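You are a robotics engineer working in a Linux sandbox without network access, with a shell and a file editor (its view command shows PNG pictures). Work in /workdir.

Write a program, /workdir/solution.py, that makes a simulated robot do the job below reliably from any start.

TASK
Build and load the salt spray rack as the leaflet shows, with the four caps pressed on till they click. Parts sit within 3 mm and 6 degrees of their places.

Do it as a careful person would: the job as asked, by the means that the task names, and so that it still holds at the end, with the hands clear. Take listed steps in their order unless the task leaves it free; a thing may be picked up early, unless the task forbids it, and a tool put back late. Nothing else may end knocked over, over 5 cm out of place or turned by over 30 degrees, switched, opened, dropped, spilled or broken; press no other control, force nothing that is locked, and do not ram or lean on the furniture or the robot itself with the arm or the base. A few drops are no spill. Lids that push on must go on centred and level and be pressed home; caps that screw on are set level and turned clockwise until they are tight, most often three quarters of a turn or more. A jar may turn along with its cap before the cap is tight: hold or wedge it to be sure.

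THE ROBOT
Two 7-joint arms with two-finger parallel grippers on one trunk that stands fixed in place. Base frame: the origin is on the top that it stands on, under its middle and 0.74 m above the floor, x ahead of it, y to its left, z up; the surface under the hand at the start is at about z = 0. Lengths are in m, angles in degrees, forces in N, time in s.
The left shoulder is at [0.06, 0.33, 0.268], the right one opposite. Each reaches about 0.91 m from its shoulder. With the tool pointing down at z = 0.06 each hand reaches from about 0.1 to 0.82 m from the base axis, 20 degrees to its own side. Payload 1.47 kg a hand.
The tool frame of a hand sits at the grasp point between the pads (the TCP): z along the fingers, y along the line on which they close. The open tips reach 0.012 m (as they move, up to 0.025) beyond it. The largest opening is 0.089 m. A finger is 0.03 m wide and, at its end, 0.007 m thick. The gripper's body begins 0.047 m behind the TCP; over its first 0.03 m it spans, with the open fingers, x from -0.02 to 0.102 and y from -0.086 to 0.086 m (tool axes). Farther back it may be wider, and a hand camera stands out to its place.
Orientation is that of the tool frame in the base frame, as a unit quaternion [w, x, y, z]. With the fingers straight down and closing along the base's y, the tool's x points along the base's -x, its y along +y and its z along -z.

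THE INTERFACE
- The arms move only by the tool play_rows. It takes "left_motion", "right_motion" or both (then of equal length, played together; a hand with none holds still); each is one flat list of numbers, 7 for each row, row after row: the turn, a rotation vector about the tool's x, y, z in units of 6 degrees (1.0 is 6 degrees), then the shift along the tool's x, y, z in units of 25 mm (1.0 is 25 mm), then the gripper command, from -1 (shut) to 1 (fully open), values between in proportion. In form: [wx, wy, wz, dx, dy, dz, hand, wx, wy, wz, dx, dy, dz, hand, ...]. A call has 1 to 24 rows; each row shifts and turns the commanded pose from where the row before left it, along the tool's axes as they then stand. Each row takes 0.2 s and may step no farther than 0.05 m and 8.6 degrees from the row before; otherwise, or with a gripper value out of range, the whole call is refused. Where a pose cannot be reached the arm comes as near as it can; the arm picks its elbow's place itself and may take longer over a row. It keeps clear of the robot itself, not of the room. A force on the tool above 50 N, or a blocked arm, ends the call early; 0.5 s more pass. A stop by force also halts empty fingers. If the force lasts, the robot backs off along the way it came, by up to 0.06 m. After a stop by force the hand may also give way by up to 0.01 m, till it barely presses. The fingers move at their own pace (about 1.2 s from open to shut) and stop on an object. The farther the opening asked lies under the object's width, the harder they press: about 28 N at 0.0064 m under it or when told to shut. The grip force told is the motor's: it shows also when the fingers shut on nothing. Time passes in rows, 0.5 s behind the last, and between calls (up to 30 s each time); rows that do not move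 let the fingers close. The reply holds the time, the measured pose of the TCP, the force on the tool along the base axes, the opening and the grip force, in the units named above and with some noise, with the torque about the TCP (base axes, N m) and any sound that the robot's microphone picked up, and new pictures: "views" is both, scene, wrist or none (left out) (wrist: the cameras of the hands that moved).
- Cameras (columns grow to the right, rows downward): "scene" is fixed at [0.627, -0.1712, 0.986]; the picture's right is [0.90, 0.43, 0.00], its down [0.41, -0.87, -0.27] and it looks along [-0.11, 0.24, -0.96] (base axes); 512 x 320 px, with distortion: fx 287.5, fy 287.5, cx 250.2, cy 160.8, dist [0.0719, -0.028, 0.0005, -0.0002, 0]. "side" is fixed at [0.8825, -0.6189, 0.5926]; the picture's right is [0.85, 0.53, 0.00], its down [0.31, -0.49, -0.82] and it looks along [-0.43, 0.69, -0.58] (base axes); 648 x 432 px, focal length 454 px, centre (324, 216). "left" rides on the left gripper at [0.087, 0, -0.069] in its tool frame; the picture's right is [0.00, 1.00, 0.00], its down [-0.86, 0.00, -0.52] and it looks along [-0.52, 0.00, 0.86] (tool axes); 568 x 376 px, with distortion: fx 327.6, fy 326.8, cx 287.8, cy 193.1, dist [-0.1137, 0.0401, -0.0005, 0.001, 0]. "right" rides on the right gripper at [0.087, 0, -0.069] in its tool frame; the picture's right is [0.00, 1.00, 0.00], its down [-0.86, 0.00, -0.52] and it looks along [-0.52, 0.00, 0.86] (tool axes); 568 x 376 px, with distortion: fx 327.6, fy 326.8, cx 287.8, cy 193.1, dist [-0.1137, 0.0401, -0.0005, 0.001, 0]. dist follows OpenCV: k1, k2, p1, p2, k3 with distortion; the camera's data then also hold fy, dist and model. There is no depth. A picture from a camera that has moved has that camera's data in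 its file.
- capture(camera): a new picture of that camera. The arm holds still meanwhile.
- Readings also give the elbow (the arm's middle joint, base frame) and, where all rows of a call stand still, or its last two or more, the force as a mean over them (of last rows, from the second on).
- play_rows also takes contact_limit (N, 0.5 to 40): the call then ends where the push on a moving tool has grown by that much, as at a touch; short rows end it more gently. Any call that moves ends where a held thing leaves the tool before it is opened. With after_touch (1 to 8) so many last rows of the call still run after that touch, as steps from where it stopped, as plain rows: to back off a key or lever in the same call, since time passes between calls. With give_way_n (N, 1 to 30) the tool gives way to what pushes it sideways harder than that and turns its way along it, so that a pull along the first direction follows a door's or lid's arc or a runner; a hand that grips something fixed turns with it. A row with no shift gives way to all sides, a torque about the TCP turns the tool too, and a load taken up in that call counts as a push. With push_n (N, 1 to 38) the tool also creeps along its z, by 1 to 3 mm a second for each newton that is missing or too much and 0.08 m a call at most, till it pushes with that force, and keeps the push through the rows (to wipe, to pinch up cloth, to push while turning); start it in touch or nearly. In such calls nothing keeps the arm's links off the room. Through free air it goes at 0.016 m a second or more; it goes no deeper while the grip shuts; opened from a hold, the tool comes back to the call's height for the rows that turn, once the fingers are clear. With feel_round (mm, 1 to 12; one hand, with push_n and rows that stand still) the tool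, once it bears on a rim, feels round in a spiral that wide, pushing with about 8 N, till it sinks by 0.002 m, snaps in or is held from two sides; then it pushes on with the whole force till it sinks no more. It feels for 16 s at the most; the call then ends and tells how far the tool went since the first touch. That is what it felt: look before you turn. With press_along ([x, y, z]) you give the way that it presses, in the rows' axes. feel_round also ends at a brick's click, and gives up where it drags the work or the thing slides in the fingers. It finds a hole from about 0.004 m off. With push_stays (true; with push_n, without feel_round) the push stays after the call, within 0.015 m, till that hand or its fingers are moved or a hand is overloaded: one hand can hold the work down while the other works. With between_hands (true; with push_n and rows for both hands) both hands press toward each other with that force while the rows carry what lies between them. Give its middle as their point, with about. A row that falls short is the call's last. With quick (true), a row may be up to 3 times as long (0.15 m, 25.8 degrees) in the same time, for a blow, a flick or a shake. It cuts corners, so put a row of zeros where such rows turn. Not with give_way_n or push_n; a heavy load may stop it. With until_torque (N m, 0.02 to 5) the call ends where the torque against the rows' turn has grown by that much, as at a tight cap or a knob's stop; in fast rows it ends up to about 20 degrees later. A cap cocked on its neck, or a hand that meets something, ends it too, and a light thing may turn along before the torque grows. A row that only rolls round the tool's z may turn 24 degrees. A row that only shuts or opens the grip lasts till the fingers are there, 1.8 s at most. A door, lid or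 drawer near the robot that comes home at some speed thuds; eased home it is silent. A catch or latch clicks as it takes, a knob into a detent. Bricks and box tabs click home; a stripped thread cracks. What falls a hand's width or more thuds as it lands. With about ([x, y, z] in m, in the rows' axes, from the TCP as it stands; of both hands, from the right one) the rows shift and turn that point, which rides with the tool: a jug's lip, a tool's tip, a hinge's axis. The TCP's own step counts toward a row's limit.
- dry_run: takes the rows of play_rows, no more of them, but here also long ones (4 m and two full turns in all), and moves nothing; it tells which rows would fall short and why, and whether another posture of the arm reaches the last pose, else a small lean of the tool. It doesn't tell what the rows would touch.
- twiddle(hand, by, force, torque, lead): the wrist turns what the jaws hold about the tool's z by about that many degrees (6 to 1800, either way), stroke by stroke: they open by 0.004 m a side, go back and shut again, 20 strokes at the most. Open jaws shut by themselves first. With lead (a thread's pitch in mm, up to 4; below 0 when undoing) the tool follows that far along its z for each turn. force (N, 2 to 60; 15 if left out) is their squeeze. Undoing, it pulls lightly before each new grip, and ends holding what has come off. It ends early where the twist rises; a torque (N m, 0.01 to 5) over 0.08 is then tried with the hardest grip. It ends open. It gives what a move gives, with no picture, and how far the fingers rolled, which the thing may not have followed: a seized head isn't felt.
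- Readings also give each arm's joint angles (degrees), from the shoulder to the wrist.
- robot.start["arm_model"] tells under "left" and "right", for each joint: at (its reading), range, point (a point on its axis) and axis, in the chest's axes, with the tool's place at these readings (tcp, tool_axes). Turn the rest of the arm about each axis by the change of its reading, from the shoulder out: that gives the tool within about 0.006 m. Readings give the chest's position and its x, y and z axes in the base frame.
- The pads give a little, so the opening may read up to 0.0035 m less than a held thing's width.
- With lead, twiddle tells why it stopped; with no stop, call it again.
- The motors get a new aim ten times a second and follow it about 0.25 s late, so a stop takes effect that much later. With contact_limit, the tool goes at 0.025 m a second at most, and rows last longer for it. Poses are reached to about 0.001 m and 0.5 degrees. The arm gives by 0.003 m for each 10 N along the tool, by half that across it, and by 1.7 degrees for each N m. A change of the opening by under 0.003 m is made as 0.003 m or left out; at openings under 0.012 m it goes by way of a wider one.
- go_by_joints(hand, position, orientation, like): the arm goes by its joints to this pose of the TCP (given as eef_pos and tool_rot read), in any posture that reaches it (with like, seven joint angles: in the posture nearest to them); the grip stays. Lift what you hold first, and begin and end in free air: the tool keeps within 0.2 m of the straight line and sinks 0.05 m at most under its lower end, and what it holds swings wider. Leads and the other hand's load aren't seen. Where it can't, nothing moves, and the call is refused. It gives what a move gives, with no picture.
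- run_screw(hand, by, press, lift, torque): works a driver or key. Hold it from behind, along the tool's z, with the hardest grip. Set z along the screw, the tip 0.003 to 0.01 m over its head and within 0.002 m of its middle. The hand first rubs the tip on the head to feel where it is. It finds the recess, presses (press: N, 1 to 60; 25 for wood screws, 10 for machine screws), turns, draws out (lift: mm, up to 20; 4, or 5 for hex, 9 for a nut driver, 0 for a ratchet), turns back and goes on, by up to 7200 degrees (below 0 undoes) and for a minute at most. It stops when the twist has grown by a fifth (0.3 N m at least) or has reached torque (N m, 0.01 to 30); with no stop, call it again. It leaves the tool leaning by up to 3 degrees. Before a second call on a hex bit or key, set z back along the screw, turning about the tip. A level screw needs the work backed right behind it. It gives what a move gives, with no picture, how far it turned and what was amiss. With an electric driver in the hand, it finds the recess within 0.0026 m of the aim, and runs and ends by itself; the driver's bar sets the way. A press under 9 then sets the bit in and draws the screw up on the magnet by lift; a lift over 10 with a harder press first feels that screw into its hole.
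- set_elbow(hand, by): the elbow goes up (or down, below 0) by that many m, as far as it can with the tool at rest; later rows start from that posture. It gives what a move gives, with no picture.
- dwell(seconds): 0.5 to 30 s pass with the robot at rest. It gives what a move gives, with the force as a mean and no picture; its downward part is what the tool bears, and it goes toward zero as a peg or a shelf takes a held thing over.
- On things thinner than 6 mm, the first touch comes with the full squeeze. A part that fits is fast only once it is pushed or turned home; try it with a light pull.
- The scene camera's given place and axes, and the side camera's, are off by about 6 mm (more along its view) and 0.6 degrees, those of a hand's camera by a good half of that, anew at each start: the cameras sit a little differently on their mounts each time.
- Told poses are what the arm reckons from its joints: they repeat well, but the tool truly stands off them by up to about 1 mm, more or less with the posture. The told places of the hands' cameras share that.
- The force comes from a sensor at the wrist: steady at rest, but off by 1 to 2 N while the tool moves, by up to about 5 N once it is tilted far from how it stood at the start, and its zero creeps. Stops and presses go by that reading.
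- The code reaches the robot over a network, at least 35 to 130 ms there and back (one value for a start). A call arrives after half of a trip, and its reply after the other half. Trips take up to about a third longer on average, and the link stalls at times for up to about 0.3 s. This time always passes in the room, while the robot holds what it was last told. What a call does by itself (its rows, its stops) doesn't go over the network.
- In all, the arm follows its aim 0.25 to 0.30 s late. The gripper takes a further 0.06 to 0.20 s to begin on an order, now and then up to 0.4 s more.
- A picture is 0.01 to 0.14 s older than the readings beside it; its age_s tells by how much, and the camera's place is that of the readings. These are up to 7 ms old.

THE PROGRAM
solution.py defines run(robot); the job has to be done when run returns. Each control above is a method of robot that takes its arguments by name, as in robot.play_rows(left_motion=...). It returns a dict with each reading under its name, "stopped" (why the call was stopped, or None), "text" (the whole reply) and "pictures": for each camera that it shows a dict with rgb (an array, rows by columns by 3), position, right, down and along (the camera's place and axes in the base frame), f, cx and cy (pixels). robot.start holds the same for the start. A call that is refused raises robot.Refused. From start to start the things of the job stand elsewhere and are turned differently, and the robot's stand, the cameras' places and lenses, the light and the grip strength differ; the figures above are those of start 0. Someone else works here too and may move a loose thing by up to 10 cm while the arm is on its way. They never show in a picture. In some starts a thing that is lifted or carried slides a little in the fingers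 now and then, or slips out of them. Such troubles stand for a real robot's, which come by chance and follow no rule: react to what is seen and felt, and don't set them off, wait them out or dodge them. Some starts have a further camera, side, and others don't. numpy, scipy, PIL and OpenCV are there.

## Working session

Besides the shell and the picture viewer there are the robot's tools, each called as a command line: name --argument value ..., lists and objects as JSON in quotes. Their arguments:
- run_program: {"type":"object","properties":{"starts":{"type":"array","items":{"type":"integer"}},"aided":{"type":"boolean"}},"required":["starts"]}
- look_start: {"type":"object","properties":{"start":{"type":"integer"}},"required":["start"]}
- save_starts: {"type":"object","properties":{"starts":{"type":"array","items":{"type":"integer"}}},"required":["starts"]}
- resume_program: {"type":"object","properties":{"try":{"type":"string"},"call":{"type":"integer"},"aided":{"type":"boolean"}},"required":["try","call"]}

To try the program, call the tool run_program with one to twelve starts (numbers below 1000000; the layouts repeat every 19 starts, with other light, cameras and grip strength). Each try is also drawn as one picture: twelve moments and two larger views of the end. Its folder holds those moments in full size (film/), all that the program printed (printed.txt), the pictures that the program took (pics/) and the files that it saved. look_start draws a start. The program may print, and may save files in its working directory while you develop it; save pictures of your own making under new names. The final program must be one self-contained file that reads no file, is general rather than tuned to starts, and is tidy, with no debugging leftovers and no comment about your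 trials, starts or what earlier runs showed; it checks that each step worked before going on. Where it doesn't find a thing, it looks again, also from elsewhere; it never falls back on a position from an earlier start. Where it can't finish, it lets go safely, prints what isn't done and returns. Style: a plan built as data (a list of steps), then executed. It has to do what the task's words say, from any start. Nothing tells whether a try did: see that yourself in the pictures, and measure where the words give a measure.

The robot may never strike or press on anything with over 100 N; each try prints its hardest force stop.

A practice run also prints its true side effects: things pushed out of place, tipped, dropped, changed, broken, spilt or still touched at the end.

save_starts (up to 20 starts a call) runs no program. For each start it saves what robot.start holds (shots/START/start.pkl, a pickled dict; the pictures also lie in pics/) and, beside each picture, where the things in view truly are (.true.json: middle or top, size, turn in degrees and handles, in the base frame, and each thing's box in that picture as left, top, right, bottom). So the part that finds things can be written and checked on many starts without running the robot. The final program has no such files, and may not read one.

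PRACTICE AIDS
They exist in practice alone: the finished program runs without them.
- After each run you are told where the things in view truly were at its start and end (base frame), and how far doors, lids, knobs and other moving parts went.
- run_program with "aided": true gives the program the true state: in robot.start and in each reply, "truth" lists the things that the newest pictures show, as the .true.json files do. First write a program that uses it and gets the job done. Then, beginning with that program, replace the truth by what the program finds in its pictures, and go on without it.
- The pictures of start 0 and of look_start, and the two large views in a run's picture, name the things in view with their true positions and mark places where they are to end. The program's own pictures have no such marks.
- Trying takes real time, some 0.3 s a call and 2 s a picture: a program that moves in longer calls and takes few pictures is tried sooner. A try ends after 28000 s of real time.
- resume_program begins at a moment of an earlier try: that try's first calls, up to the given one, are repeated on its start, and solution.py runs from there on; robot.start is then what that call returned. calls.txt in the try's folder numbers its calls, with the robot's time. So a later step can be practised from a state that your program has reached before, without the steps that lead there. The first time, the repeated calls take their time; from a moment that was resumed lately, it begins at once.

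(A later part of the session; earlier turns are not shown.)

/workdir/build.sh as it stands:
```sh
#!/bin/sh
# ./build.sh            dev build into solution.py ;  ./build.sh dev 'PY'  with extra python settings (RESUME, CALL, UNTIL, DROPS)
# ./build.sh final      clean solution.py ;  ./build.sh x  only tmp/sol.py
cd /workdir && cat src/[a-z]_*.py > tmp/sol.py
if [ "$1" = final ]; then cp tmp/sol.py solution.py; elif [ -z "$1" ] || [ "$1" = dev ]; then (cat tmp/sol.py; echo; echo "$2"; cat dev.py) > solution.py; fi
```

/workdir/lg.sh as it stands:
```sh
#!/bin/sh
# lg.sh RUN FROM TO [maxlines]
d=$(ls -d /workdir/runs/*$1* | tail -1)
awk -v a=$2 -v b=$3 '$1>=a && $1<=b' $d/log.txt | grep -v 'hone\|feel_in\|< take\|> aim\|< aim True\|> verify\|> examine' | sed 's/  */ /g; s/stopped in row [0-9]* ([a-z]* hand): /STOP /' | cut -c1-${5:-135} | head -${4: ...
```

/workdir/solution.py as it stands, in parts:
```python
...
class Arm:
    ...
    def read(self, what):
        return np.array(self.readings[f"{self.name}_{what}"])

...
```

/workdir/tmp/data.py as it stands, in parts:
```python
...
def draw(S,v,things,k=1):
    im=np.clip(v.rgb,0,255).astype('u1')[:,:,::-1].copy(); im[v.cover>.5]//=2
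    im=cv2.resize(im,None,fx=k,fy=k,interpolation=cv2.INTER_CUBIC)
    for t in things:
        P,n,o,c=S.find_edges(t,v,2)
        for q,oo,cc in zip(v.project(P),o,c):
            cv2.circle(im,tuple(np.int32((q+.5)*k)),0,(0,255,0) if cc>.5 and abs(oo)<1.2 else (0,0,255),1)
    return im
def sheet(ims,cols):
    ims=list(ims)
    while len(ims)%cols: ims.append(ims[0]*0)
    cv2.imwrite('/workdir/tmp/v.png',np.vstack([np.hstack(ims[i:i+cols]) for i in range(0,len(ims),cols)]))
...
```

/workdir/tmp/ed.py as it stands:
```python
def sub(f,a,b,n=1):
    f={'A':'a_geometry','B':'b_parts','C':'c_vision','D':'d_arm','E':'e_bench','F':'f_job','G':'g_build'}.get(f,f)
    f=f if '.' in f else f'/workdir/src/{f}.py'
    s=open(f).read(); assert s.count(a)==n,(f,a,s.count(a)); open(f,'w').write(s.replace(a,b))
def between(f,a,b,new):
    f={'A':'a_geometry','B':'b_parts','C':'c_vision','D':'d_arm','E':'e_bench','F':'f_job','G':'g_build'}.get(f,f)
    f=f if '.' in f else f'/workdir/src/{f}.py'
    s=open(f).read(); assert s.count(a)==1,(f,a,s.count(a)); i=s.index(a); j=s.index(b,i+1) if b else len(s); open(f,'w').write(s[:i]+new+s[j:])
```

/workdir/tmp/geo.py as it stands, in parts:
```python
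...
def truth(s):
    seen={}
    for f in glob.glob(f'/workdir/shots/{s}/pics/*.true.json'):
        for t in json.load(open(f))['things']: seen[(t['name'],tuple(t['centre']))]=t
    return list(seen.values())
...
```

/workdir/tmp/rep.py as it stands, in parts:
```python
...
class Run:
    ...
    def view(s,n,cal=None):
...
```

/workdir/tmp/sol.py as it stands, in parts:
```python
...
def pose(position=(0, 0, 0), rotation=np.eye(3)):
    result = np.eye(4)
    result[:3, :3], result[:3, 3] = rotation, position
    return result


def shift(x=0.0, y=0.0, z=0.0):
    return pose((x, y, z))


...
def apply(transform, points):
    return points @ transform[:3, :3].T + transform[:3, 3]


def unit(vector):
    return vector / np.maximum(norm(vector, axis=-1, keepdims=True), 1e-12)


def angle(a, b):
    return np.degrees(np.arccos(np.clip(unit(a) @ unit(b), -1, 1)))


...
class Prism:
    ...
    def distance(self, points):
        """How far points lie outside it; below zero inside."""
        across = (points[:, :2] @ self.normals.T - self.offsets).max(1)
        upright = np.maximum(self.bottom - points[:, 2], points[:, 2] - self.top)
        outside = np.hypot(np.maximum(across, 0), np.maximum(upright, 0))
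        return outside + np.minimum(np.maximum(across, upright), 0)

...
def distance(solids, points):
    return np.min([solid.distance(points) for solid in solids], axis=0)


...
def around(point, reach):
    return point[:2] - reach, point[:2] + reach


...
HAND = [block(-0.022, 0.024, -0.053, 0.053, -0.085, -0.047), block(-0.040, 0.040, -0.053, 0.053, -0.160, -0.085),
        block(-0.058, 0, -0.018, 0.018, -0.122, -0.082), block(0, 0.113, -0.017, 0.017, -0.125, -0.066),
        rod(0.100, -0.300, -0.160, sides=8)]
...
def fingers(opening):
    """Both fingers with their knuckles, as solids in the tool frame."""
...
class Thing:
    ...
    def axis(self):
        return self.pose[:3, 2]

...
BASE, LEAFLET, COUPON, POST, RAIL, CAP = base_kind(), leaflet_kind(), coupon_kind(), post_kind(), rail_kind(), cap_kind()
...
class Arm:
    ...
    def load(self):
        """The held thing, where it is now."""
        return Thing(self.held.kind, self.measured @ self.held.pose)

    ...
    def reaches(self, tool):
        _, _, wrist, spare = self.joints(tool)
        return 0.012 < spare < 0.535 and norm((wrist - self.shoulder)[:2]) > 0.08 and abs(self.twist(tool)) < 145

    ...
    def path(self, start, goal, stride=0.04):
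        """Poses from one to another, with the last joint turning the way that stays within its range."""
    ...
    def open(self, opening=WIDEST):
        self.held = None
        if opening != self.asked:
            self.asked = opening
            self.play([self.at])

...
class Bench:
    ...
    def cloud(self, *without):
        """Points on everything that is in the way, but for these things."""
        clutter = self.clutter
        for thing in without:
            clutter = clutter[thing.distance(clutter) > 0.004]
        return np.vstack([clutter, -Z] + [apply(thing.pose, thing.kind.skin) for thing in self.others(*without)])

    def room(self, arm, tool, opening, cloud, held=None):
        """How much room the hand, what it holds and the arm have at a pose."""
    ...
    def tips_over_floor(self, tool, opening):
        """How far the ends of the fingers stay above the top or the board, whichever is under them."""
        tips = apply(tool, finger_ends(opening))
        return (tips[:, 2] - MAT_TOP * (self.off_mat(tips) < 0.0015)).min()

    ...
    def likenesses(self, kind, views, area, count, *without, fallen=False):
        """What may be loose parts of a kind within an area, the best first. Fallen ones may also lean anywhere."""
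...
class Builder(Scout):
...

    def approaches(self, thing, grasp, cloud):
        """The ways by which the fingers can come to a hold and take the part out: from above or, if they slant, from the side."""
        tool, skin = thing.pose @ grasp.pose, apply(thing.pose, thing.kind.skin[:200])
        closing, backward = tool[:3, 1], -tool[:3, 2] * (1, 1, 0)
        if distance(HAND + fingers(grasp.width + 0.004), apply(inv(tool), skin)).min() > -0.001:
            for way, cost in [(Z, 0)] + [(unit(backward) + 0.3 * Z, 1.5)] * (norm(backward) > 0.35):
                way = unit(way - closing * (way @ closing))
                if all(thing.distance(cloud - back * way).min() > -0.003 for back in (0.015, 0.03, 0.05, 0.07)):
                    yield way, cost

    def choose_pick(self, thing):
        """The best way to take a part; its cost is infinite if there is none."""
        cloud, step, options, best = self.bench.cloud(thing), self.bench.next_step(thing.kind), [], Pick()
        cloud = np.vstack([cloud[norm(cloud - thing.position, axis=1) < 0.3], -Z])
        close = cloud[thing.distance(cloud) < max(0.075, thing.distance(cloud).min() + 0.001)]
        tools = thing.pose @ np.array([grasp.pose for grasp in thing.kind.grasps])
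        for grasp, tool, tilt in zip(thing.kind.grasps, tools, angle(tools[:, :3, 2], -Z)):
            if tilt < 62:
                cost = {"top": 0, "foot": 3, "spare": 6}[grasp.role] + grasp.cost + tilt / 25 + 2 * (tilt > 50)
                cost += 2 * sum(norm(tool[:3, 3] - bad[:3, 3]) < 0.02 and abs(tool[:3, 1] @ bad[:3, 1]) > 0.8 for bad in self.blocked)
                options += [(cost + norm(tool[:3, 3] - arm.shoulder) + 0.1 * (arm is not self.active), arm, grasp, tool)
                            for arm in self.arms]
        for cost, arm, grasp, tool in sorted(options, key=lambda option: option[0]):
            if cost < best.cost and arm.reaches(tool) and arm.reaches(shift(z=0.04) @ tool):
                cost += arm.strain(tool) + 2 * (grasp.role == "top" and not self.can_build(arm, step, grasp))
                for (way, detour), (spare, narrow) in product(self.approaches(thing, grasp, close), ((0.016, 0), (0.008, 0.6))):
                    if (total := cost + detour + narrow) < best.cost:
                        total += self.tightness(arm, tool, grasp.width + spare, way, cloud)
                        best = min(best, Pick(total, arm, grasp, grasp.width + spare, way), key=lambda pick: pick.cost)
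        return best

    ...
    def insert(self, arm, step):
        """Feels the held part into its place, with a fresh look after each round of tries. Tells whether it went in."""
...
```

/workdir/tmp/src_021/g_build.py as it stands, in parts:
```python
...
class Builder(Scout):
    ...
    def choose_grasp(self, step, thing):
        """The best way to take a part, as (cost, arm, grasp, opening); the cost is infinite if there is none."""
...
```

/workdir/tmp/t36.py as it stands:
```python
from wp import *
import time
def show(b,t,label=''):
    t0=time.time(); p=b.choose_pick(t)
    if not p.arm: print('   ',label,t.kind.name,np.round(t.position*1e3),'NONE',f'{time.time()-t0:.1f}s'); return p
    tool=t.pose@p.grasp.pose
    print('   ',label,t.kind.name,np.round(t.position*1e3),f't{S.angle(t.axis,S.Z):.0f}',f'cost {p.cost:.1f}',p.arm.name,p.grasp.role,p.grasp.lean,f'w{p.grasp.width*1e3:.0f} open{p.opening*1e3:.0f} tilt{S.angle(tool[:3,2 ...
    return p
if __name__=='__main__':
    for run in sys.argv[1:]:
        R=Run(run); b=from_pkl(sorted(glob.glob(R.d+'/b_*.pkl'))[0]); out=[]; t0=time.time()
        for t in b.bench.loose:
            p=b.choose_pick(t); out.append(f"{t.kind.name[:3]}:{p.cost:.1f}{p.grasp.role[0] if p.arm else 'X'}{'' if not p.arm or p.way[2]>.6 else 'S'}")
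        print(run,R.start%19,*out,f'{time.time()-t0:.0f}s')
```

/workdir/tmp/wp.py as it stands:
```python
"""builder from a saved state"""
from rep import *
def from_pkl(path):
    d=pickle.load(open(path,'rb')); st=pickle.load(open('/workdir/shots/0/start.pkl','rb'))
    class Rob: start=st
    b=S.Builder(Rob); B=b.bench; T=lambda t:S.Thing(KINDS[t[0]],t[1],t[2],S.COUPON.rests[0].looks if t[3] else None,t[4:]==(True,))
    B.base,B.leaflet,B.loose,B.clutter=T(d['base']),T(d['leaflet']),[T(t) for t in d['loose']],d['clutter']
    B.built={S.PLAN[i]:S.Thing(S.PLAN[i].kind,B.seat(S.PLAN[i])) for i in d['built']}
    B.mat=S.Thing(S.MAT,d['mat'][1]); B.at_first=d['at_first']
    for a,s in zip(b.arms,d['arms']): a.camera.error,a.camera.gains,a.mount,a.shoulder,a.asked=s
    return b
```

```bash
cd /workdir && python - <<'E'
import sys; sys.path.insert(0,'tmp')
from ed import *
sub('G','''            for way, cost in [(Z, 0)] + [(unit(backward) + 0.3 * Z, 1.5)] * (norm(backward) > 0.35):
''','''            for way, cost in [(Z, 0), (unit(backward) + 0.3 * Z, 1.5)][:2 if norm(backward) > 0.35 else 1]:
''')
E
./build.sh x; cd tmp; OMP_NUM_THREADS=1 python t36.py 019_start133 019_start139 019_start142 019_start144 019_start148 019_start151 021_start155 021_start158 021_start161 021_start164 021_start167 018_start116 018_start118 018_start119 018_start124 018_start128 018_start130 017_start107 017_start108 017_start109 017_start111 017_start112
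```

```text
019_start133 0 rai:1.7t rai:1.7t pos:0.4t pos:0.5t pos:0.5t pos:0.4t yel:0.6t yel:0.5t bla:0.8t bla:0.6t cap:0.5t cap:0.5t cap:0.6t cap:0.7t cou:0.6t 1s
019_start139 6 rai:1.7t rai:1.7t pos:0.5t pos:0.4t pos:0.4t pos:0.5t yel:0.5t yel:0.6t bla:0.7t bla:0.6t cap:0.6t cap:0.6t cap:0.8t cap:0.7t cou:0.6t 1s
019_start142 9 rai:1.6t rai:1.6t pos:0.4t pos:0.4t pos:0.4t pos:0.4t yel:0.7t yel:0.6t bla:0.6t bla:0.7t cap:0.5t cap:0.5t cap:0.9t cap:0.6t cou:0.5t 1s
019_start144 11 rai:1.7t rai:1.6t pos:0.5t pos:0.5t pos:0.4t pos:0.4t yel:0.6t yel:0.6t bla:1.1t bla:0.5t cap:0.7t cap:0.7t cap:0.6t cap:0.7t cou:0.6t 1s
019_start148 15 rai:1.7t rai:1.6t pos:0.4t pos:0.4t pos:0.4t pos:0.4t yel:0.5t yel:0.6t bla:0.5t bla:0.4t cap:0.6t cap:0.7t cap:0.5t cap:0.6t cou:0.6t 1s
019_start151 18 rai:1.6t rai:1.7t pos:0.4t pos:0.4t pos:0.4t pos:0.4t yel:0.6t yel:0.5t bla:0.7t bla:0.5t cap:0.5t cap:0.5t cap:0.5t cap:0.6t cou:0.5t 1s
021_start155 3 rai:1.7t rai:1.6t pos:0.4t pos:0.4t pos:0.4t pos:0.4t yel:0.7t yel:0.6t bla:0.5t bla:0.5t cap:0.6t cap:1.5t cap:0.6t cap:5.1f cou:0.5t 1s
021_start158 6 rai:1.7t rai:1.6t pos:0.5t pos:0.4t pos:0.4t pos:0.5t yel:0.5t yel:0.6t bla:0.6t bla:0.7t cap:0.8t cap:0.6t cap:0.6t cap:0.7t cou:0.6t 1s
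021_start161 9 rai:1.7t rai:1.6t pos:0.4t pos:0.4t pos:0.4t pos:0.4t yel:0.7t yel:0.6t bla:0.7t bla:0.5t cap:0.5t cap:0.6t cap:0.8t cap:0.5t cou:0.5t 1s
021_start164 12 rai:1.8t rai:1.7t pos:0.5t pos:0.5t pos:0.4t pos:0.5t yel:0.7t yel:0.6t bla:0.6t bla:0.6t cap:0.5t cap:0.6t cap:0.6t cap:1.8t cou:0.6t 1s
021_start167 15 rai:1.7t rai:1.6t pos:0.4t pos:0.4t pos:0.4t pos:0.4t yel:0.5t yel:0.6t bla:0.5t bla:0.4t cap:0.5t cap:0.7t cap:0.6t cap:0.6t cou:0.5t 1s
018_start116 2 rai:1.7t rai:1.7t pos:0.4t pos:0.5t pos:0.5t pos:0.4t yel:0.6t yel:5.5f bla:0.5t bla:0.5t cap:0.4t cap:0.6t cap:0.8t cap:0.7t cou:0.6t 2s
018_start118 4 rai:1.7t rai:1.7t pos:0.4t pos:0.5t pos:0.5t pos:0.4t yel:0.4t yel:0.6t bla:0.8t bla:0.5t cap:0.4t cap:0.5t cap:0.7t cap:0.6t cou:0.6t 2s
018_start119 5 rai:1.7t rai:1.7t pos:0.4t pos:0.5t pos:0.5t pos:0.4t yel:0.5t yel:0.6t bla:0.7t bla:3.9f cap:0.4t cap:0.5t cap:0.6t cap:0.8t cou:0.6t 1s
018_start124 10 rai:1.7t rai:1.6t pos:0.4t pos:0.4t pos:0.4t pos:0.4t yel:0.7t yel:0.6t bla:0.5t bla:0.5t cap:0.4t cap:1.9t cap:0.5t cap:1.0t cou:0.5t 3s
018_start128 14 rai:3.4t rai:1.7t pos:0.4t pos:0.5t pos:0.5t pos:0.4t yel:0.6t yel:1.8t bla:0.6t bla:0.5t cap:0.6t cap:0.6t cap:0.5t cap:0.9t cou:0.7t 2s
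018_start130 16 rai:1.8t rai:1.7t pos:0.5t pos:0.4t pos:0.5t pos:0.4t yel:0.6t yel:1.8t bla:0.6t bla:7.0f cap:0.5t cap:0.6t cap:0.6t cap:2.8t cou:1.9t 2s
017_start107 12 rai:1.8t rai:1.7t pos:0.5t pos:0.5t pos:0.5t pos:0.5t yel:0.7t yel:0.6t bla:0.6t bla:0.6t cap:0.6t cap:0.5t cap:0.6t cap:1.9t cou:0.6t 2s
017_start108 13 rai:1.8t rai:1.7t pos:0.4t pos:0.5t pos:0.5t pos:0.4t yel:0.6t yel:0.7t bla:0.8t bla:0.7t cap:0.6t cap:0.5t cap:0.8t cap:5.6f cou:0.6t 1sTraceback (most recent call last):
  File "/workdir/tmp/t36.py", line 11, in <module>
    R=Run(run); b=from_pkl(sorted(glob.glob(R.d+'/b_*.pkl'))[0]); out=[]; t0=time.time()
                           ~~~~~~~~~~~~~~~~~~~~~~~~~~~~~~~~~^^^
IndexError: list index out of range
```

```bash
cd /workdir/tmp && cat > t37.py <<'E'
from t36 import *
def case(kind,run,pk,ns,truth):
    R=Run(run); b=from_pkl(R.d+'/'+pk); B=b.bench
    B.loose=[t for t in B.loose if t.score>0.45 and np.linalg.norm(t.position*1e3-truth)>15]
    f=B.likenesses(kind,[R.view(n) for n in ns],S.around(np.array(truth)/1e3,.05),4,fallen=True)
    t=min(f,key=lambda t:np.linalg.norm(t.position*1e3-truth)); B.loose.append(t); print(run,len(B.built),'built; base',B.base.position*1e3); show(b,t); return b,t
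if __name__=='__main__':
    case(S.POST,'021_start155','b_0241.pkl',(183,186,190),(352,-120,82))
    case(S.POST,'021_start164','b_0677.pkl',(670,674,677),(415,-123,41))
    case(S.POST,'021_start152','b_0375.pkl',(355,358,362),(486,-140,21))
    case(S.COUPON,'019_start142','b_0143.pkl',(90,95,98),(398,94,20))
    case(S.COUPON,'019_start139','b_0095.pkl',(89,92,95),(421,269,21))
    case(S.BLACK_BOLT,'019_start151','b_0646.pkl',(629,632,637),(320,167,18))
    case(S.RAIL,'019_start133',sorted(glob.glob('../runs/019_start133/b_04*'))[0].split('/')[-1],(382,386,389),(461,67,39))
E
OMP_NUM_THREADS=1 python t37.py; cat t27.py | head -50
```

```text
021_start155 2 built; base [389.9 -50.   22. ]
     post [ 351. -120.   82.] t0 cost 0.9 right top 0 w22 open38 tilt0 [ 0. -0.  1.] 0.6s
021_start164 3 built; base [490.8 -49.9  22. ]
     post [ 415. -123.   41.] t121 cost 9.0 right spare -24 w22 open38 tilt17 [-0.   0.3  1. ] 7.1s
021_start152 2 built; base [439.6   0.6  22. ]
     post [ 486. -139.   21.] t90 cost 7.8 right spare 0 w12 open28 tilt0 [-0. -0.  1.] 2.5s
019_start142 0 built; base [390.6 -50.4  22. ]
     coupon [398.  93.  22.] t92 cost 8.0 left spare 12 w70 open86 tilt7 [0. 0. 1.] 0.4s
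019_start139 0 built; base [440.2   0.1  22. ]
     coupon [421. 268.  21.] t73 cost 6.4 left foot 24 w50 open66 tilt7 [0. 0. 1.] 0.1s
019_start151 11 built; base [390.3 -49.5  22. ]
     black bolt [321. 169.  15.] NONE 2.2s
019_start133 6 built; base [440.3  -3.   22. ]
     rail [461.  66.  39.] NONE 0.7s
"""coverage of grasps for fallen parts"""
from wp import *
import time
def cover(path,n,seed=0):
    b=from_pkl(path); B=b.bench; step=[s for s in S.PLAN if s not in B.built][0]; k=step.kind
    B.loose.remove([t for t in B.loose if t.kind is k][0]); rng=np.random.default_rng(seed); cloud=B.cloud()
    im=np.zeros((480,900,3),'u1'); P=lambda p:(int(450-(p[1]-B.base.position[1])*1000),int((p[0]-B.base.position[0])*1000+240))
    for p in cloud: cv2.circle(im,P(p),0,(110,110,110),-1)
    cv2.polylines(im,[np.int32([P(p) for p in S.apply(B.mat.pose,S.MAT.vertices[:4])])],True,(0,120,0))
    res=[]
    while len(res)<n:
        p=B.base.position+rng.uniform((-.17,-.33,0),(.2,.33,0)); p[2]=0
        e=B.off_mat(p[None])[0]; z=.01*(e<0)
        if B.base.distance(np.array([[p[0],p[1],.02]]))[0]<0: z=.034
        rest=k.rests[-1] if k is not S.RAIL else k.rests[1]
        if k is S.CAP and rng.random()<.35: rest=k.rests[0]
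        t=S.Thing(k,S.pose((p[0],p[1],z))@S.turn(S.Z,rng.uniform(0,360))@rest.pose)
        pts=S.apply(t.pose,k.skin)
        if t.distance(cloud).min()<-.0005 and z<.03 or z>.03 and t.distance(cloud[cloud[:,2]>.037]).min()<0 or z==0 and B.off_mat(pts).min()<0: continue
        if z==0 and S.apply(S.inv(B.leaflet.pose),t.position)[0]<0 and abs(S.apply(S.inv(B.leaflet.pose),t.position)[1])<.21: continue
        c=b.choose_grasp(step,t); ok=0
        if c[1]:
            tool=t.pose@c[2].pose; room=B.room(c[1],tool,c[3],cloud); ok=2 if room>.001 and B.tips_over_floor(tool,c[3])>-.0005 else 1
        res.append((ok,z>.03)); col=[(0,0,255),(0,200,255),(0,255,0)][ok]
        cv2.circle(im,P(p),4,col,-1); cv2.line(im,P(p-.012*t.axis),P(p+.012*t.axis),col)
    r=np.array(res); print(k.name,'off base',np.bincount(r[r[:,1]==0,0],minlength=3),'on base',np.bincount(r[r[:,1]==1,0],minlength=3),flush=True)
    return cv2.resize(im,None,fx=.7,fy=.7,interpolation=cv2.INTER_AREA)
t0=time.time()
sheet([cover(f'/workdir/runs/018_start119/b_{n}.pkl',int(sys.argv[1])) for n in sys.argv[2:]],2); print(time.time()-t0)
```

```bash
cd /workdir/tmp && cat > t38.py <<'E'
from t37 import *
ims=[]
for a in [(S.BLACK_BOLT,'019_start151','b_0646.pkl',(629,632,637),(320,167,18)),(S.RAIL,'019_start133',sorted(glob.glob('../runs/019_start133/b_04*'))[0].split('/')[-1],(382,386,389),(461,67,39))]:
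    b,t=case(*a); R=Run(a[1]); print(t.axis.round(2).tolist(),t.foot,b.bench.mat.position*1e3)
    for n in a[3]: ims.append(draw(R.view(n),[t],2,(t.position,400,400)))
sheet(ims,3)
E
OMP_NUM_THREADS=1 python t38.py; cat ../runs/019_start151/printed.txt | head; cat ../runs/019_start133/printed.txt | head
```

```text
019_start151 11 built; base [390.3 -49.5  22. ]
     black bolt [321. 169.  15.] NONE 2.1s
[-1.0, 0.02, -0.08] -0.000756445137609394 [444.8 -49.6  -0.1]
019_start133 6 built; base [440.3  -3.   22. ]
     rail [461.  66.  39.] NONE 0.7s
[0.0, -0.0, 1.0] 0.034108690517582994 [494.9  -0.4  -0.1]
The rack is built and loaded.
calls 984 pics 150 t 1374.2 real 1893 ['463:injected cap', '613:injected black bolt', '700:the fingers did not get hold of the yellow b', '754:the yellow bolt left the fingers', '791:the fingers did not get hold of the yellow b']
Not done (there is no room to take the rail): far rail onto its posts; near right cap pressed on; near left cap pressed on; far right cap pressed on; far left cap pressed on; black bolt into the near rail; yellow bolt into the near rail; yellow bolt into the far rail; black bolt into the far rail
calls 445 pics 79 t 684.1 real 1014 ['86:injected coupon', '367:injected rail', '430:there is no room to take the rail', '437:there is no room to take the rail', '443:there is no room to take the rail']
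```

View /workdir/tmp/v.png

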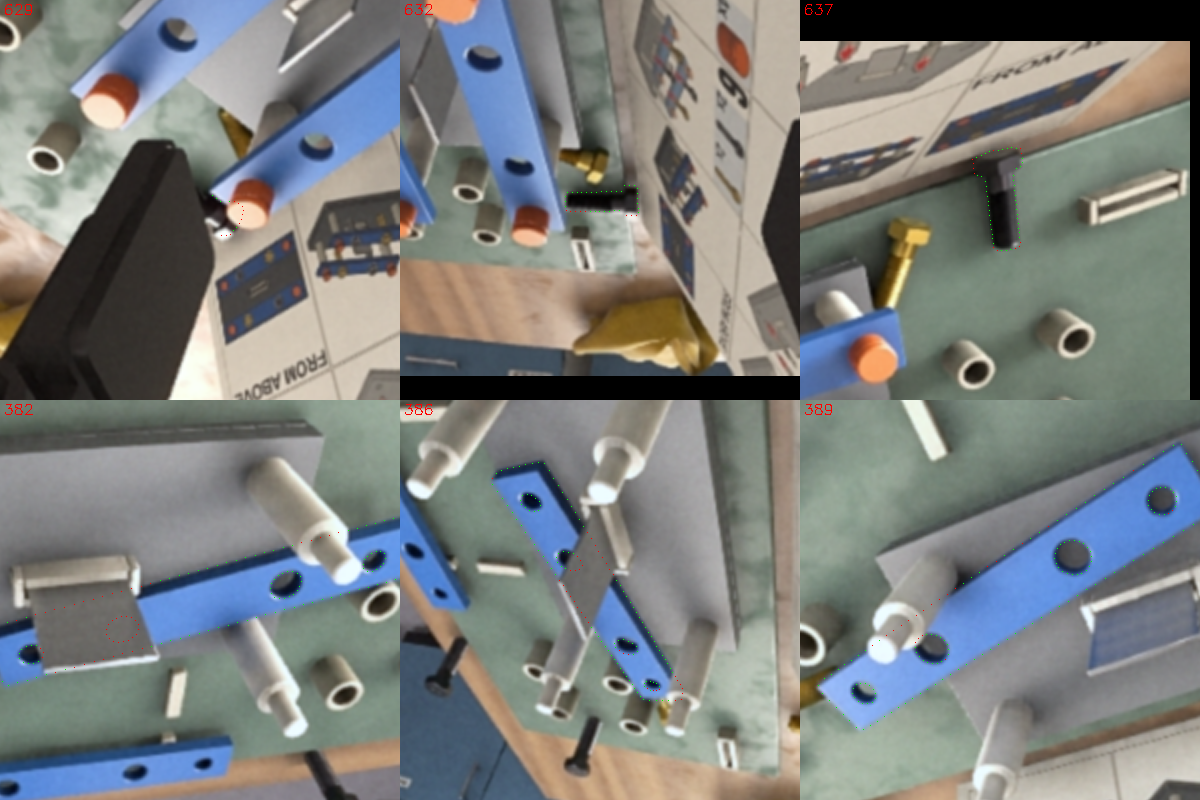

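```bash
cd /workdir/tmp && cat > t39.py <<'E'
from t37 import *
from collections import Counter
def why(b,t):
    B=b.bench; cloud=B.cloud(t); cloud=cloud[np.linalg.norm(cloud-t.position,axis=1)<.3]; close=cloud[t.distance(cloud)<.075]; C=Counter(); best=[]
    print('  thing-cloud',t.distance(cloud).min()*1e3,[round(t.distance(close-k*S.Z).min()*1e3,1) for k in (.015,.03,.05,.07)])
    for g in t.kind.grasps:
        tool=t.pose@g.pose
        if S.angle(tool[:3,2],-S.Z)>62: continue
        for arm in b.arms:
            if not(arm.reaches(tool) and arm.reaches(S.shift(z=.04)@tool)): C['reach']+=1; continue
            ways=list(b.approaches(t,g,close))
            if not ways: C['noway']+=1; continue
            for way,_ in ways:
                o=g.width+.008; over=B.tips_over_floor(tool,o)
                rooms=[B.room(arm,S.pose(back)@tool,o,cloud) for back in (0*way,.03*way,.07*way,.07*way+.04*S.Z)]
                C['over' if over<-.002 else 'room' if rooms[0]<-.003 or min(rooms[1:])<.003 else 'ok']+=1
                best.append((min(over+.002,rooms[0]+.003,min(rooms[1:])-.003),arm.name,g.role,g.lean,g.width,round(over*1e3,1),np.round(np.array(rooms)*1e3,1)))
    print(' ',C); [print('  ',x) for x in sorted(best,key=lambda x:-x[0])[:4]]
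if __name__=='__main__':
  for a in [(S.BLACK_BOLT,'019_start151','b_0646.pkl',(629,632,637),(320,167,18)),(S.RAIL,'019_start133',sorted(glob.glob('../runs/019_start133/b_04*'))[0].split('/')[-1],(382,386,389),(461,67,39))]:
    b,t=case(*a); why(b,t)
E
OMP_NUM_THREADS=1 python t39.py; cd ..; ./lg.sh 019_start151 613 700 40 170
```

```text
019_start151 11 built; base [390.3 -49.5  22. ]
     black bolt [321. 169.  15.] NONE 2.0s
  thing-cloud 4.099152108350575 [np.float64(-5.1), np.float64(4.2), np.float64(24.0), np.float64(35.3)]
  Counter({'noway': 1218, 'reach': 616, 'over': 378})
   (np.float64(-0.0009389365359375387), 'right', 'spare', -12, 0.016, np.float64(-2.9), array([-0.6, 10.4, 36.2, 39.4]))
   (np.float64(-0.0009389365359375387), 'left', 'spare', -12, 0.016, np.float64(-2.9), array([-0.6, 10.4, 41.7, 68.2]))
   (np.float64(-0.0018470357137020006), 'right', 'spare', 0, 0.016, np.float64(-3.8), array([ 2. , 11.7, 44.4, 49.6]))
   (np.float64(-0.0018470357137020006), 'left', 'spare', 0, 0.016, np.float64(-3.8), array([ 2. , 11.7, 44.4, 66.3]))
019_start133 6 built; base [440.3  -3.   22. ]
     rail [461.  66.  39.] NONE 0.6s
  thing-cloud -4.674331705538079 [np.float64(-3.9), np.float64(-4.5), np.float64(-0.4), np.float64(4.4)]
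  Counter({'noway': 407, 'reach': 13})
 613 . l [345.9 -93.3 213.3] F [0.5, 0.3, -0.3] w 0.032 thud 
 613 INJECTED DROP black bolt [352.7 101. 162.5]
 613 !! insert injected black bolt
 613 > mend injected black bolt
 614 > hunt black bolt [345.6 -93.8 171. ]
 625 adopt black bolt[600.9 123.8 29.3] t0 s0.75
 625 adopt UNMATCHED TRUTH [320. 167. 18.] t90
 636 set_elbow right
 637 adopt black bolt[600.9 123.8 29.3] t0 s0.75 | black bolt[314. 159.8 21.5] t90 s0.43
 637 adopt UNMATCHED TRUTH [320. 167. 18.] t90
 637 > inspect
 637 > find_rack
 646 track rail [v640, v643, v646] d[-0.3 -0.9 0.3] r[ 0. -0. 0.3] s0.92
 646 carry_rack base[390.3 -49.5 22. ] t0 s0.32 by [-0.2 -0.6 0.3] yaw 0.32
 646 < find_rack [v640, v643, v646] 
 646 sight coupon into the slot [v640, v643, v646] coupon[389.8 -50.6 69.1] t1 s0.95 off [-0.4 -1.2 0.1]
 646 sight near rail onto its posts [v640, v643, v646] rail[345.2 -49.8 99.4] t1 s0.91 off [-0.1 -0. 0.4]
 646 sight far rail onto its posts [v640, v643, v646] rail[435.2 -49.2 99.7] t1 s0.93 off [-0. 0. 0.7]
 646 sight near right cap pressed on [v640, v643, v646] cap[ 345.2 -145.1 112.6] t0 s0.99 off [-0.6 -0.3 0.1]
 646 sight near left cap pressed on [v640, v643, v646] cap[345.1 45.5 113.5] t0 s0.75 off [0.4 0.3 1. ]
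 646 sight far right cap pressed on [v640, v643, v646] cap[ 435. -144.8 112.7] t0 s0.95 off [-0.9 -0.6 0.2]
 646 sight far left cap pressed on [v640, v643, v646] cap[435.7 45.3 112.9] t0 s0.95 off [ 1. -0.4 0.4]
 646 > attempt black bolt into the near rail
 650 set_elbow right
 658 < examine black bolt[600.8 123.4 29.8] t1 s0.71
 658 > take black bolt into the near rail black bolt[600.8 123.4 29.8] t1 s0.71
 658 choose_grasp 0.6 left top/0 c0.0 open40
 663 track black bolt [v663] d[-0.2 0.7 -0. ] r[ 0.1 -0.1 -0.8] s0.56
 668 . l [600.4 123.7 72.3] F [0.5, 0.4, -0.2] w 0.0403 
 670 close_on True left top/0 w24.0 F27.6 off[-0. -0.7 -0.1] tw39
 671 > insert left black bolt into the near rail
 675 track black bolt [v675] d[-0.2 -1. -0.3] r[ 0.3 -1.5 0. ] s0.89
 675 carry_rack base[390.2 -49.5 22. ] t0 s0.32 by [-0.1 -0.1 -0. ] yaw 0.32
 676 . l [345.2 -93.6 180.7] F [0.6, 0.5, -1.5] w 0.024 
 680 > lower left black bolt into the near rail
 681 . l [345.8 -92.4 130. ] F [0.4, 0.3, -0.1] w 0.024 STOP the force on the to
 681 < lower True 
 681 < insert True 
 684 sight black bolt into the near rail [v684] black bolt[345. -93.7 83.9] t0 s0.73 off [-0.5 1.1 -0.1]
 684 > attempt yellow bolt into the near rail
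```

```bash
cd /workdir/tmp && cat > t40.py <<'E'
from t39 import *
b,t=case(S.BLACK_BOLT,'019_start151','b_0646.pkl',(629,632,637),(320,167,18)); B=b.bench
c=B.cloud(t); d=t.distance(c-.015*S.Z); print(c[np.argsort(d)[:4]]*1e3, B.leaflet.position*1e3, S.apply(B.leaflet.pose,S.LEAFLET.vertices)*1e3)
print([ (x.kind.name,x.position*1e3,x.score) for x in B.loose])
print([ (u['name'],u['centre'],u.get('size')) for u in truth(151%19) if 'leaf' in u['name'] or 'sheet' in u['name']])
E
OMP_NUM_THREADS=1 python t40.py; cd ..; ./lg.sh 019_start151 850 984 40 170 | grep -i "black\|choose\|close"
```

```text
019_start151 11 built; base [390.3 -49.5  22. ]
     black bolt [321. 169.  15.] NONE 2.3s
[[345. 168.  35.]
 [345. 165.  35.]
 [342. 165.  35.]
 [348. 168.  35.]] [215.2   1.5 133.3] [[ 288.6 -208.2    2. ]
 [ 292.1 -208.1    4. ]
 [ 287.9  211.9    2.6]
 [ 284.4  211.8    0.7]
 [ 142.5 -208.8  264. ]
 [ 146.  -208.7  266. ]
 [ 141.7  211.2  264.6]
 [ 138.2  211.2  262.7]]
[('yellow bolt', array([520.8, 167.7,  39.9]), np.float64(0.794188236578917)), ('yellow bolt', array([367.9, 111. ,  41.1]), np.float64(0.7350096560711561)), ('black bolt', array([600.9, 123.8,  29.3]), np.float64(0.7465866643219745)), ('black bolt', array([320.8, 168.9,  15.4]), np.float64(0.8306351854090106))]
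[]
 863 close_on True right top/0 w25.0 F27.5 off[0. 0.3 0.6] tw45
 879 > attempt black bolt into the far rail
 896 < examine black bolt[319.3 167.3 16.7] t88 s0.65
 896 > take black bolt into the far rail black bolt[319.3 167.3 16.7] t88 s0.65
 896 choose_grasp 9.1 left spare/0 c1.2 open32
 901 track black bolt [v901] d[-1.5 -0.4 -0.1] r[-0. -0. -0.5] s0.82
 908 close_on True left spare/0 w15.7 F27.9 off[0.3 0.4 0.3] tw-27
 916 > attempt black bolt into the far rail
 928 < examine black bolt[423.6 281.1 20.3] t85 s0.61
 928 > take black bolt into the far rail black bolt[423.6 281.1 20.3] t85 s0.61
 928 choose_grasp 3.6 left foot/0 c0.0 open32
 933 track black bolt [v933] d[-1. -0.8 -0.5] r[ 0.1 -0.1 -0.2] s0.88
 940 close_on True left foot/0 w15.7 F27.7 off[ 0.2 -0.1 -0.4] tw-49
 941 > hand_over left black bolt into the far rail
 947 track black bolt [v947] d[-0.2 -0. -0.3] r[-0. 1.6 -0. ] s0.78
 955 close_on True right top/0 w24.0 F27.7 off[-0.2 -0.2 -0.2] tw-16
 959 > insert right black bolt into the far rail
 962 track black bolt [v962] d[-0.1 -0.2 -0.2] r[ 0.1 -3.4 -0. ] s0.76
```

```bash
cd /workdir && python - <<'E'
import sys; sys.path.insert(0,'tmp')
from ed import *
between('G','    def approaches(','    def choose_pick','''    def approaches(self, thing, grasp, overhead):
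        """The ways by which the fingers can come to a hold and take the part out: from above or, if they slant, from the side."""
        tool, skin = thing.pose @ grasp.pose, apply(thing.pose, thing.kind.skin[:200])
        closing, backward = tool[:3, 1], -tool[:3, 2] * (1, 1, 0)
        if distance(HAND + fingers(grasp.width + 0.004), apply(inv(tool), skin)).min() > -0.001:
            for way, cost in [(Z, 0), (unit(backward) + 0.3 * Z, 1.5)][:2 if norm(backward) > 0.35 else 1]:
                way = unit(way - closing * (way @ closing))
                gaps = [thing.distance(overhead - back * way).min() for back in (0, 0.015, 0.03, 0.05, 0.07)]
                if min(gaps) > min(gaps[0], 0) - 0.003:
                    yield way, cost

''')
sub('G','''        close = cloud[thing.distance(cloud) < max(0.075, thing.distance(cloud).min() + 0.001)]
''','''        overhead = np.vstack([cloud[(thing.distance(cloud) < 0.075) & (cloud[:, 2] > 0.036)], -Z])
''')
sub('G','self.approaches(thing, grasp, close)','self.approaches(thing, grasp, overhead)')
E
./build.sh x; cd tmp; OMP_NUM_THREADS=1 python t37.py
```

```text
021_start155 2 built; base [389.9 -50.   22. ]
     post [ 351. -120.   82.] t0 cost 0.9 right top 0 w22 open38 tilt0 [ 0. -0.  1.] 0.6s
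021_start164 3 built; base [490.8 -49.9  22. ]
     post [ 415. -123.   41.] t121 cost 9.0 right spare -24 w22 open38 tilt17 [-0.   0.3  1. ] 6.8s
021_start152 2 built; base [439.6   0.6  22. ]
     post [ 486. -139.   21.] t90 cost 7.8 right spare 0 w12 open28 tilt0 [-0. -0.  1.] 1.9s
019_start142 0 built; base [390.6 -50.4  22. ]
     coupon [398.  93.  22.] t92 cost 8.0 left spare 12 w70 open86 tilt7 [0. 0. 1.] 0.4s
019_start139 0 built; base [440.2   0.1  22. ]
     coupon [421. 268.  21.] t73 cost 6.4 left foot 24 w50 open66 tilt7 [0. 0. 1.] 0.1s
019_start151 11 built; base [390.3 -49.5  22. ]
     black bolt [321. 169.  15.] t94 cost 9.1 left spare 0 w16 open32 tilt4 [0. 0. 1.] 3.1s
019_start133 6 built; base [440.3  -3.   22. ]
     rail [461.  66.  39.] t0 cost 9.0 right spare -12 w34 open50 tilt12 [0. 0. 1.] 3.1s
```

```bash
cd /workdir/tmp && python - <<'E'
import sys; sys.path.insert(0,'/workdir/tmp')
from ed import *
sub('/workdir/tmp/t27.py','''        c=b.choose_grasp(step,t); ok=0
        if c[1]:
            tool=t.pose@c[2].pose; room=B.room(c[1],tool,c[3],cloud); ok=2 if room>.001 and B.tips_over_floor(tool,c[3])>-.0005 else 1
''','''        c=b.choose_pick(t); ok=0
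        if c.arm:
            tool=t.pose@c.grasp.pose; room=B.room(c.arm,tool,c.opening,cloud); ok=2 if room>.001 and B.tips_over_floor(tool,c.opening)>-.0005 else 1
''')
E
for f in ../runs/018_start119/b_*.pkl; do python -c "
import pickle,sys; d=pickle.load(open('$f','rb')); print('$f'[-8:-4],len(d['built']),end='; ')"; done
```

```text
0061 0; 0103 1; 0135 2; 0169 3; 0198 4; 0232 5; 0262 6; 0294 7; 0339 7; 0378 8; 0413 9; 0431 9; 0470 10; 0487 10; 0507 10; 0519 10; 0537 10; 0548 10; 0575 10; 0619 10; 0662 11; 0680 11; 0712 12; 0741 13; 0776 14; 0834 15; 
```

```bash
cd /workdir/tmp && OMP_NUM_THREADS=1 timeout 560 python t27.py 40 0061 0169 0262 0339 0712
```

```text
coupon off base [ 9  6 16] on base [0 7 2]
post off base [ 0  2 29] on base [0 0 9]
rail off base [ 0  3 33] on base [1 0 3]
cap off base [ 1  3 26] on base [5 2 3]
yellow bolt off base [ 1  2 32] on base [4 1 0]
404.59407210350037
```

View /workdir/tmp/v.png

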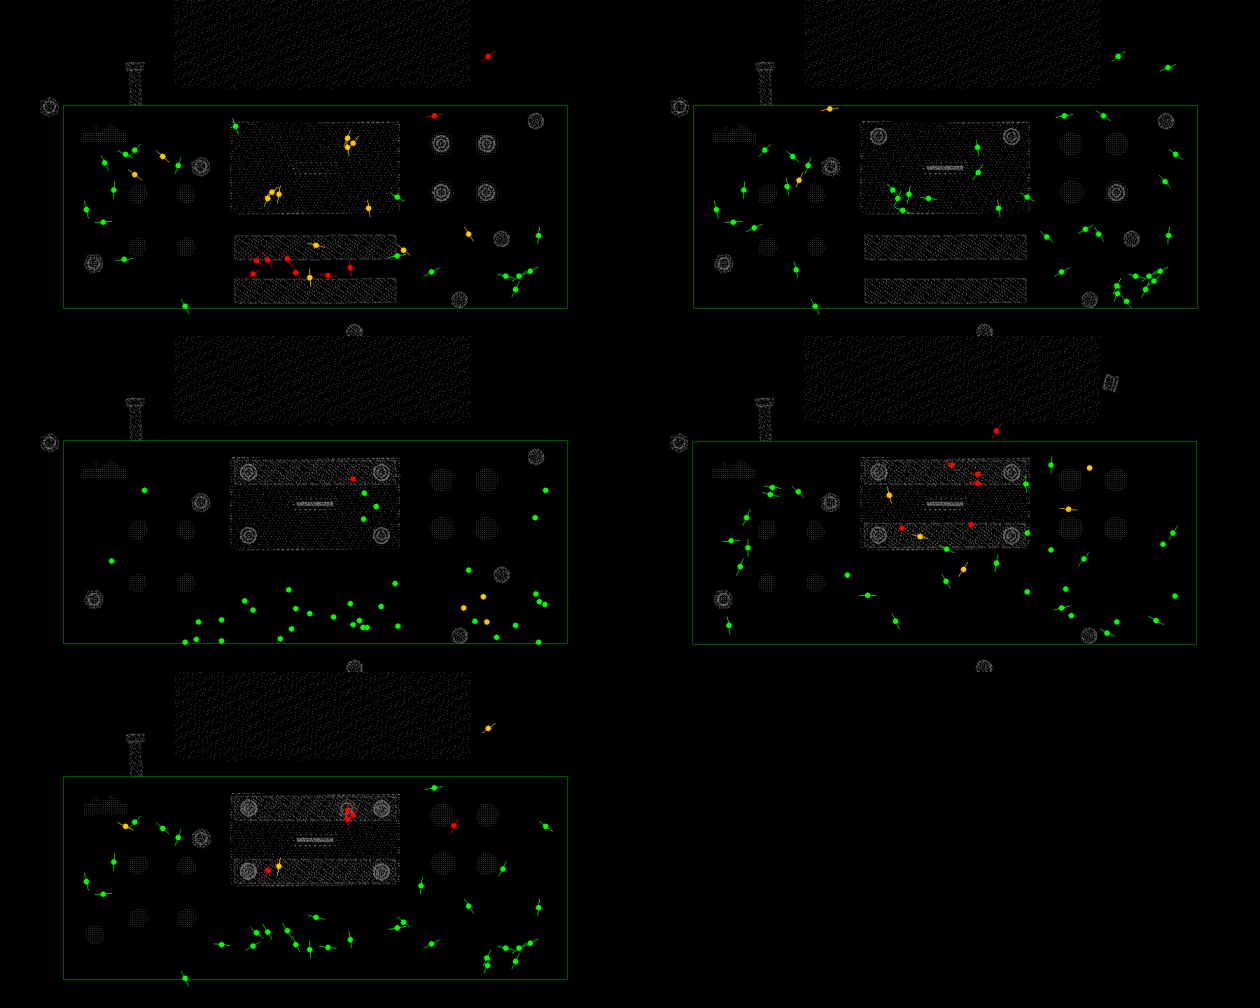

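```bash
cd /workdir && rm -rf tmp/src_025 && cp -r src tmp/src_025 && ./build.sh dev "DROPS={0:.15,1:.3,2:.3,3:.3,4:.3,5:.25,6:.25,7:.2,8:.2,9:.2,10:.2,11:.25,12:.25,13:.25,14:.25}; ROWS=(0,12)" && python -m pyflakes solution.py 2>/dev/null | head; python -c "import ast;ast.parse(open('solution.py').read())"
```

```text
(no output)
```

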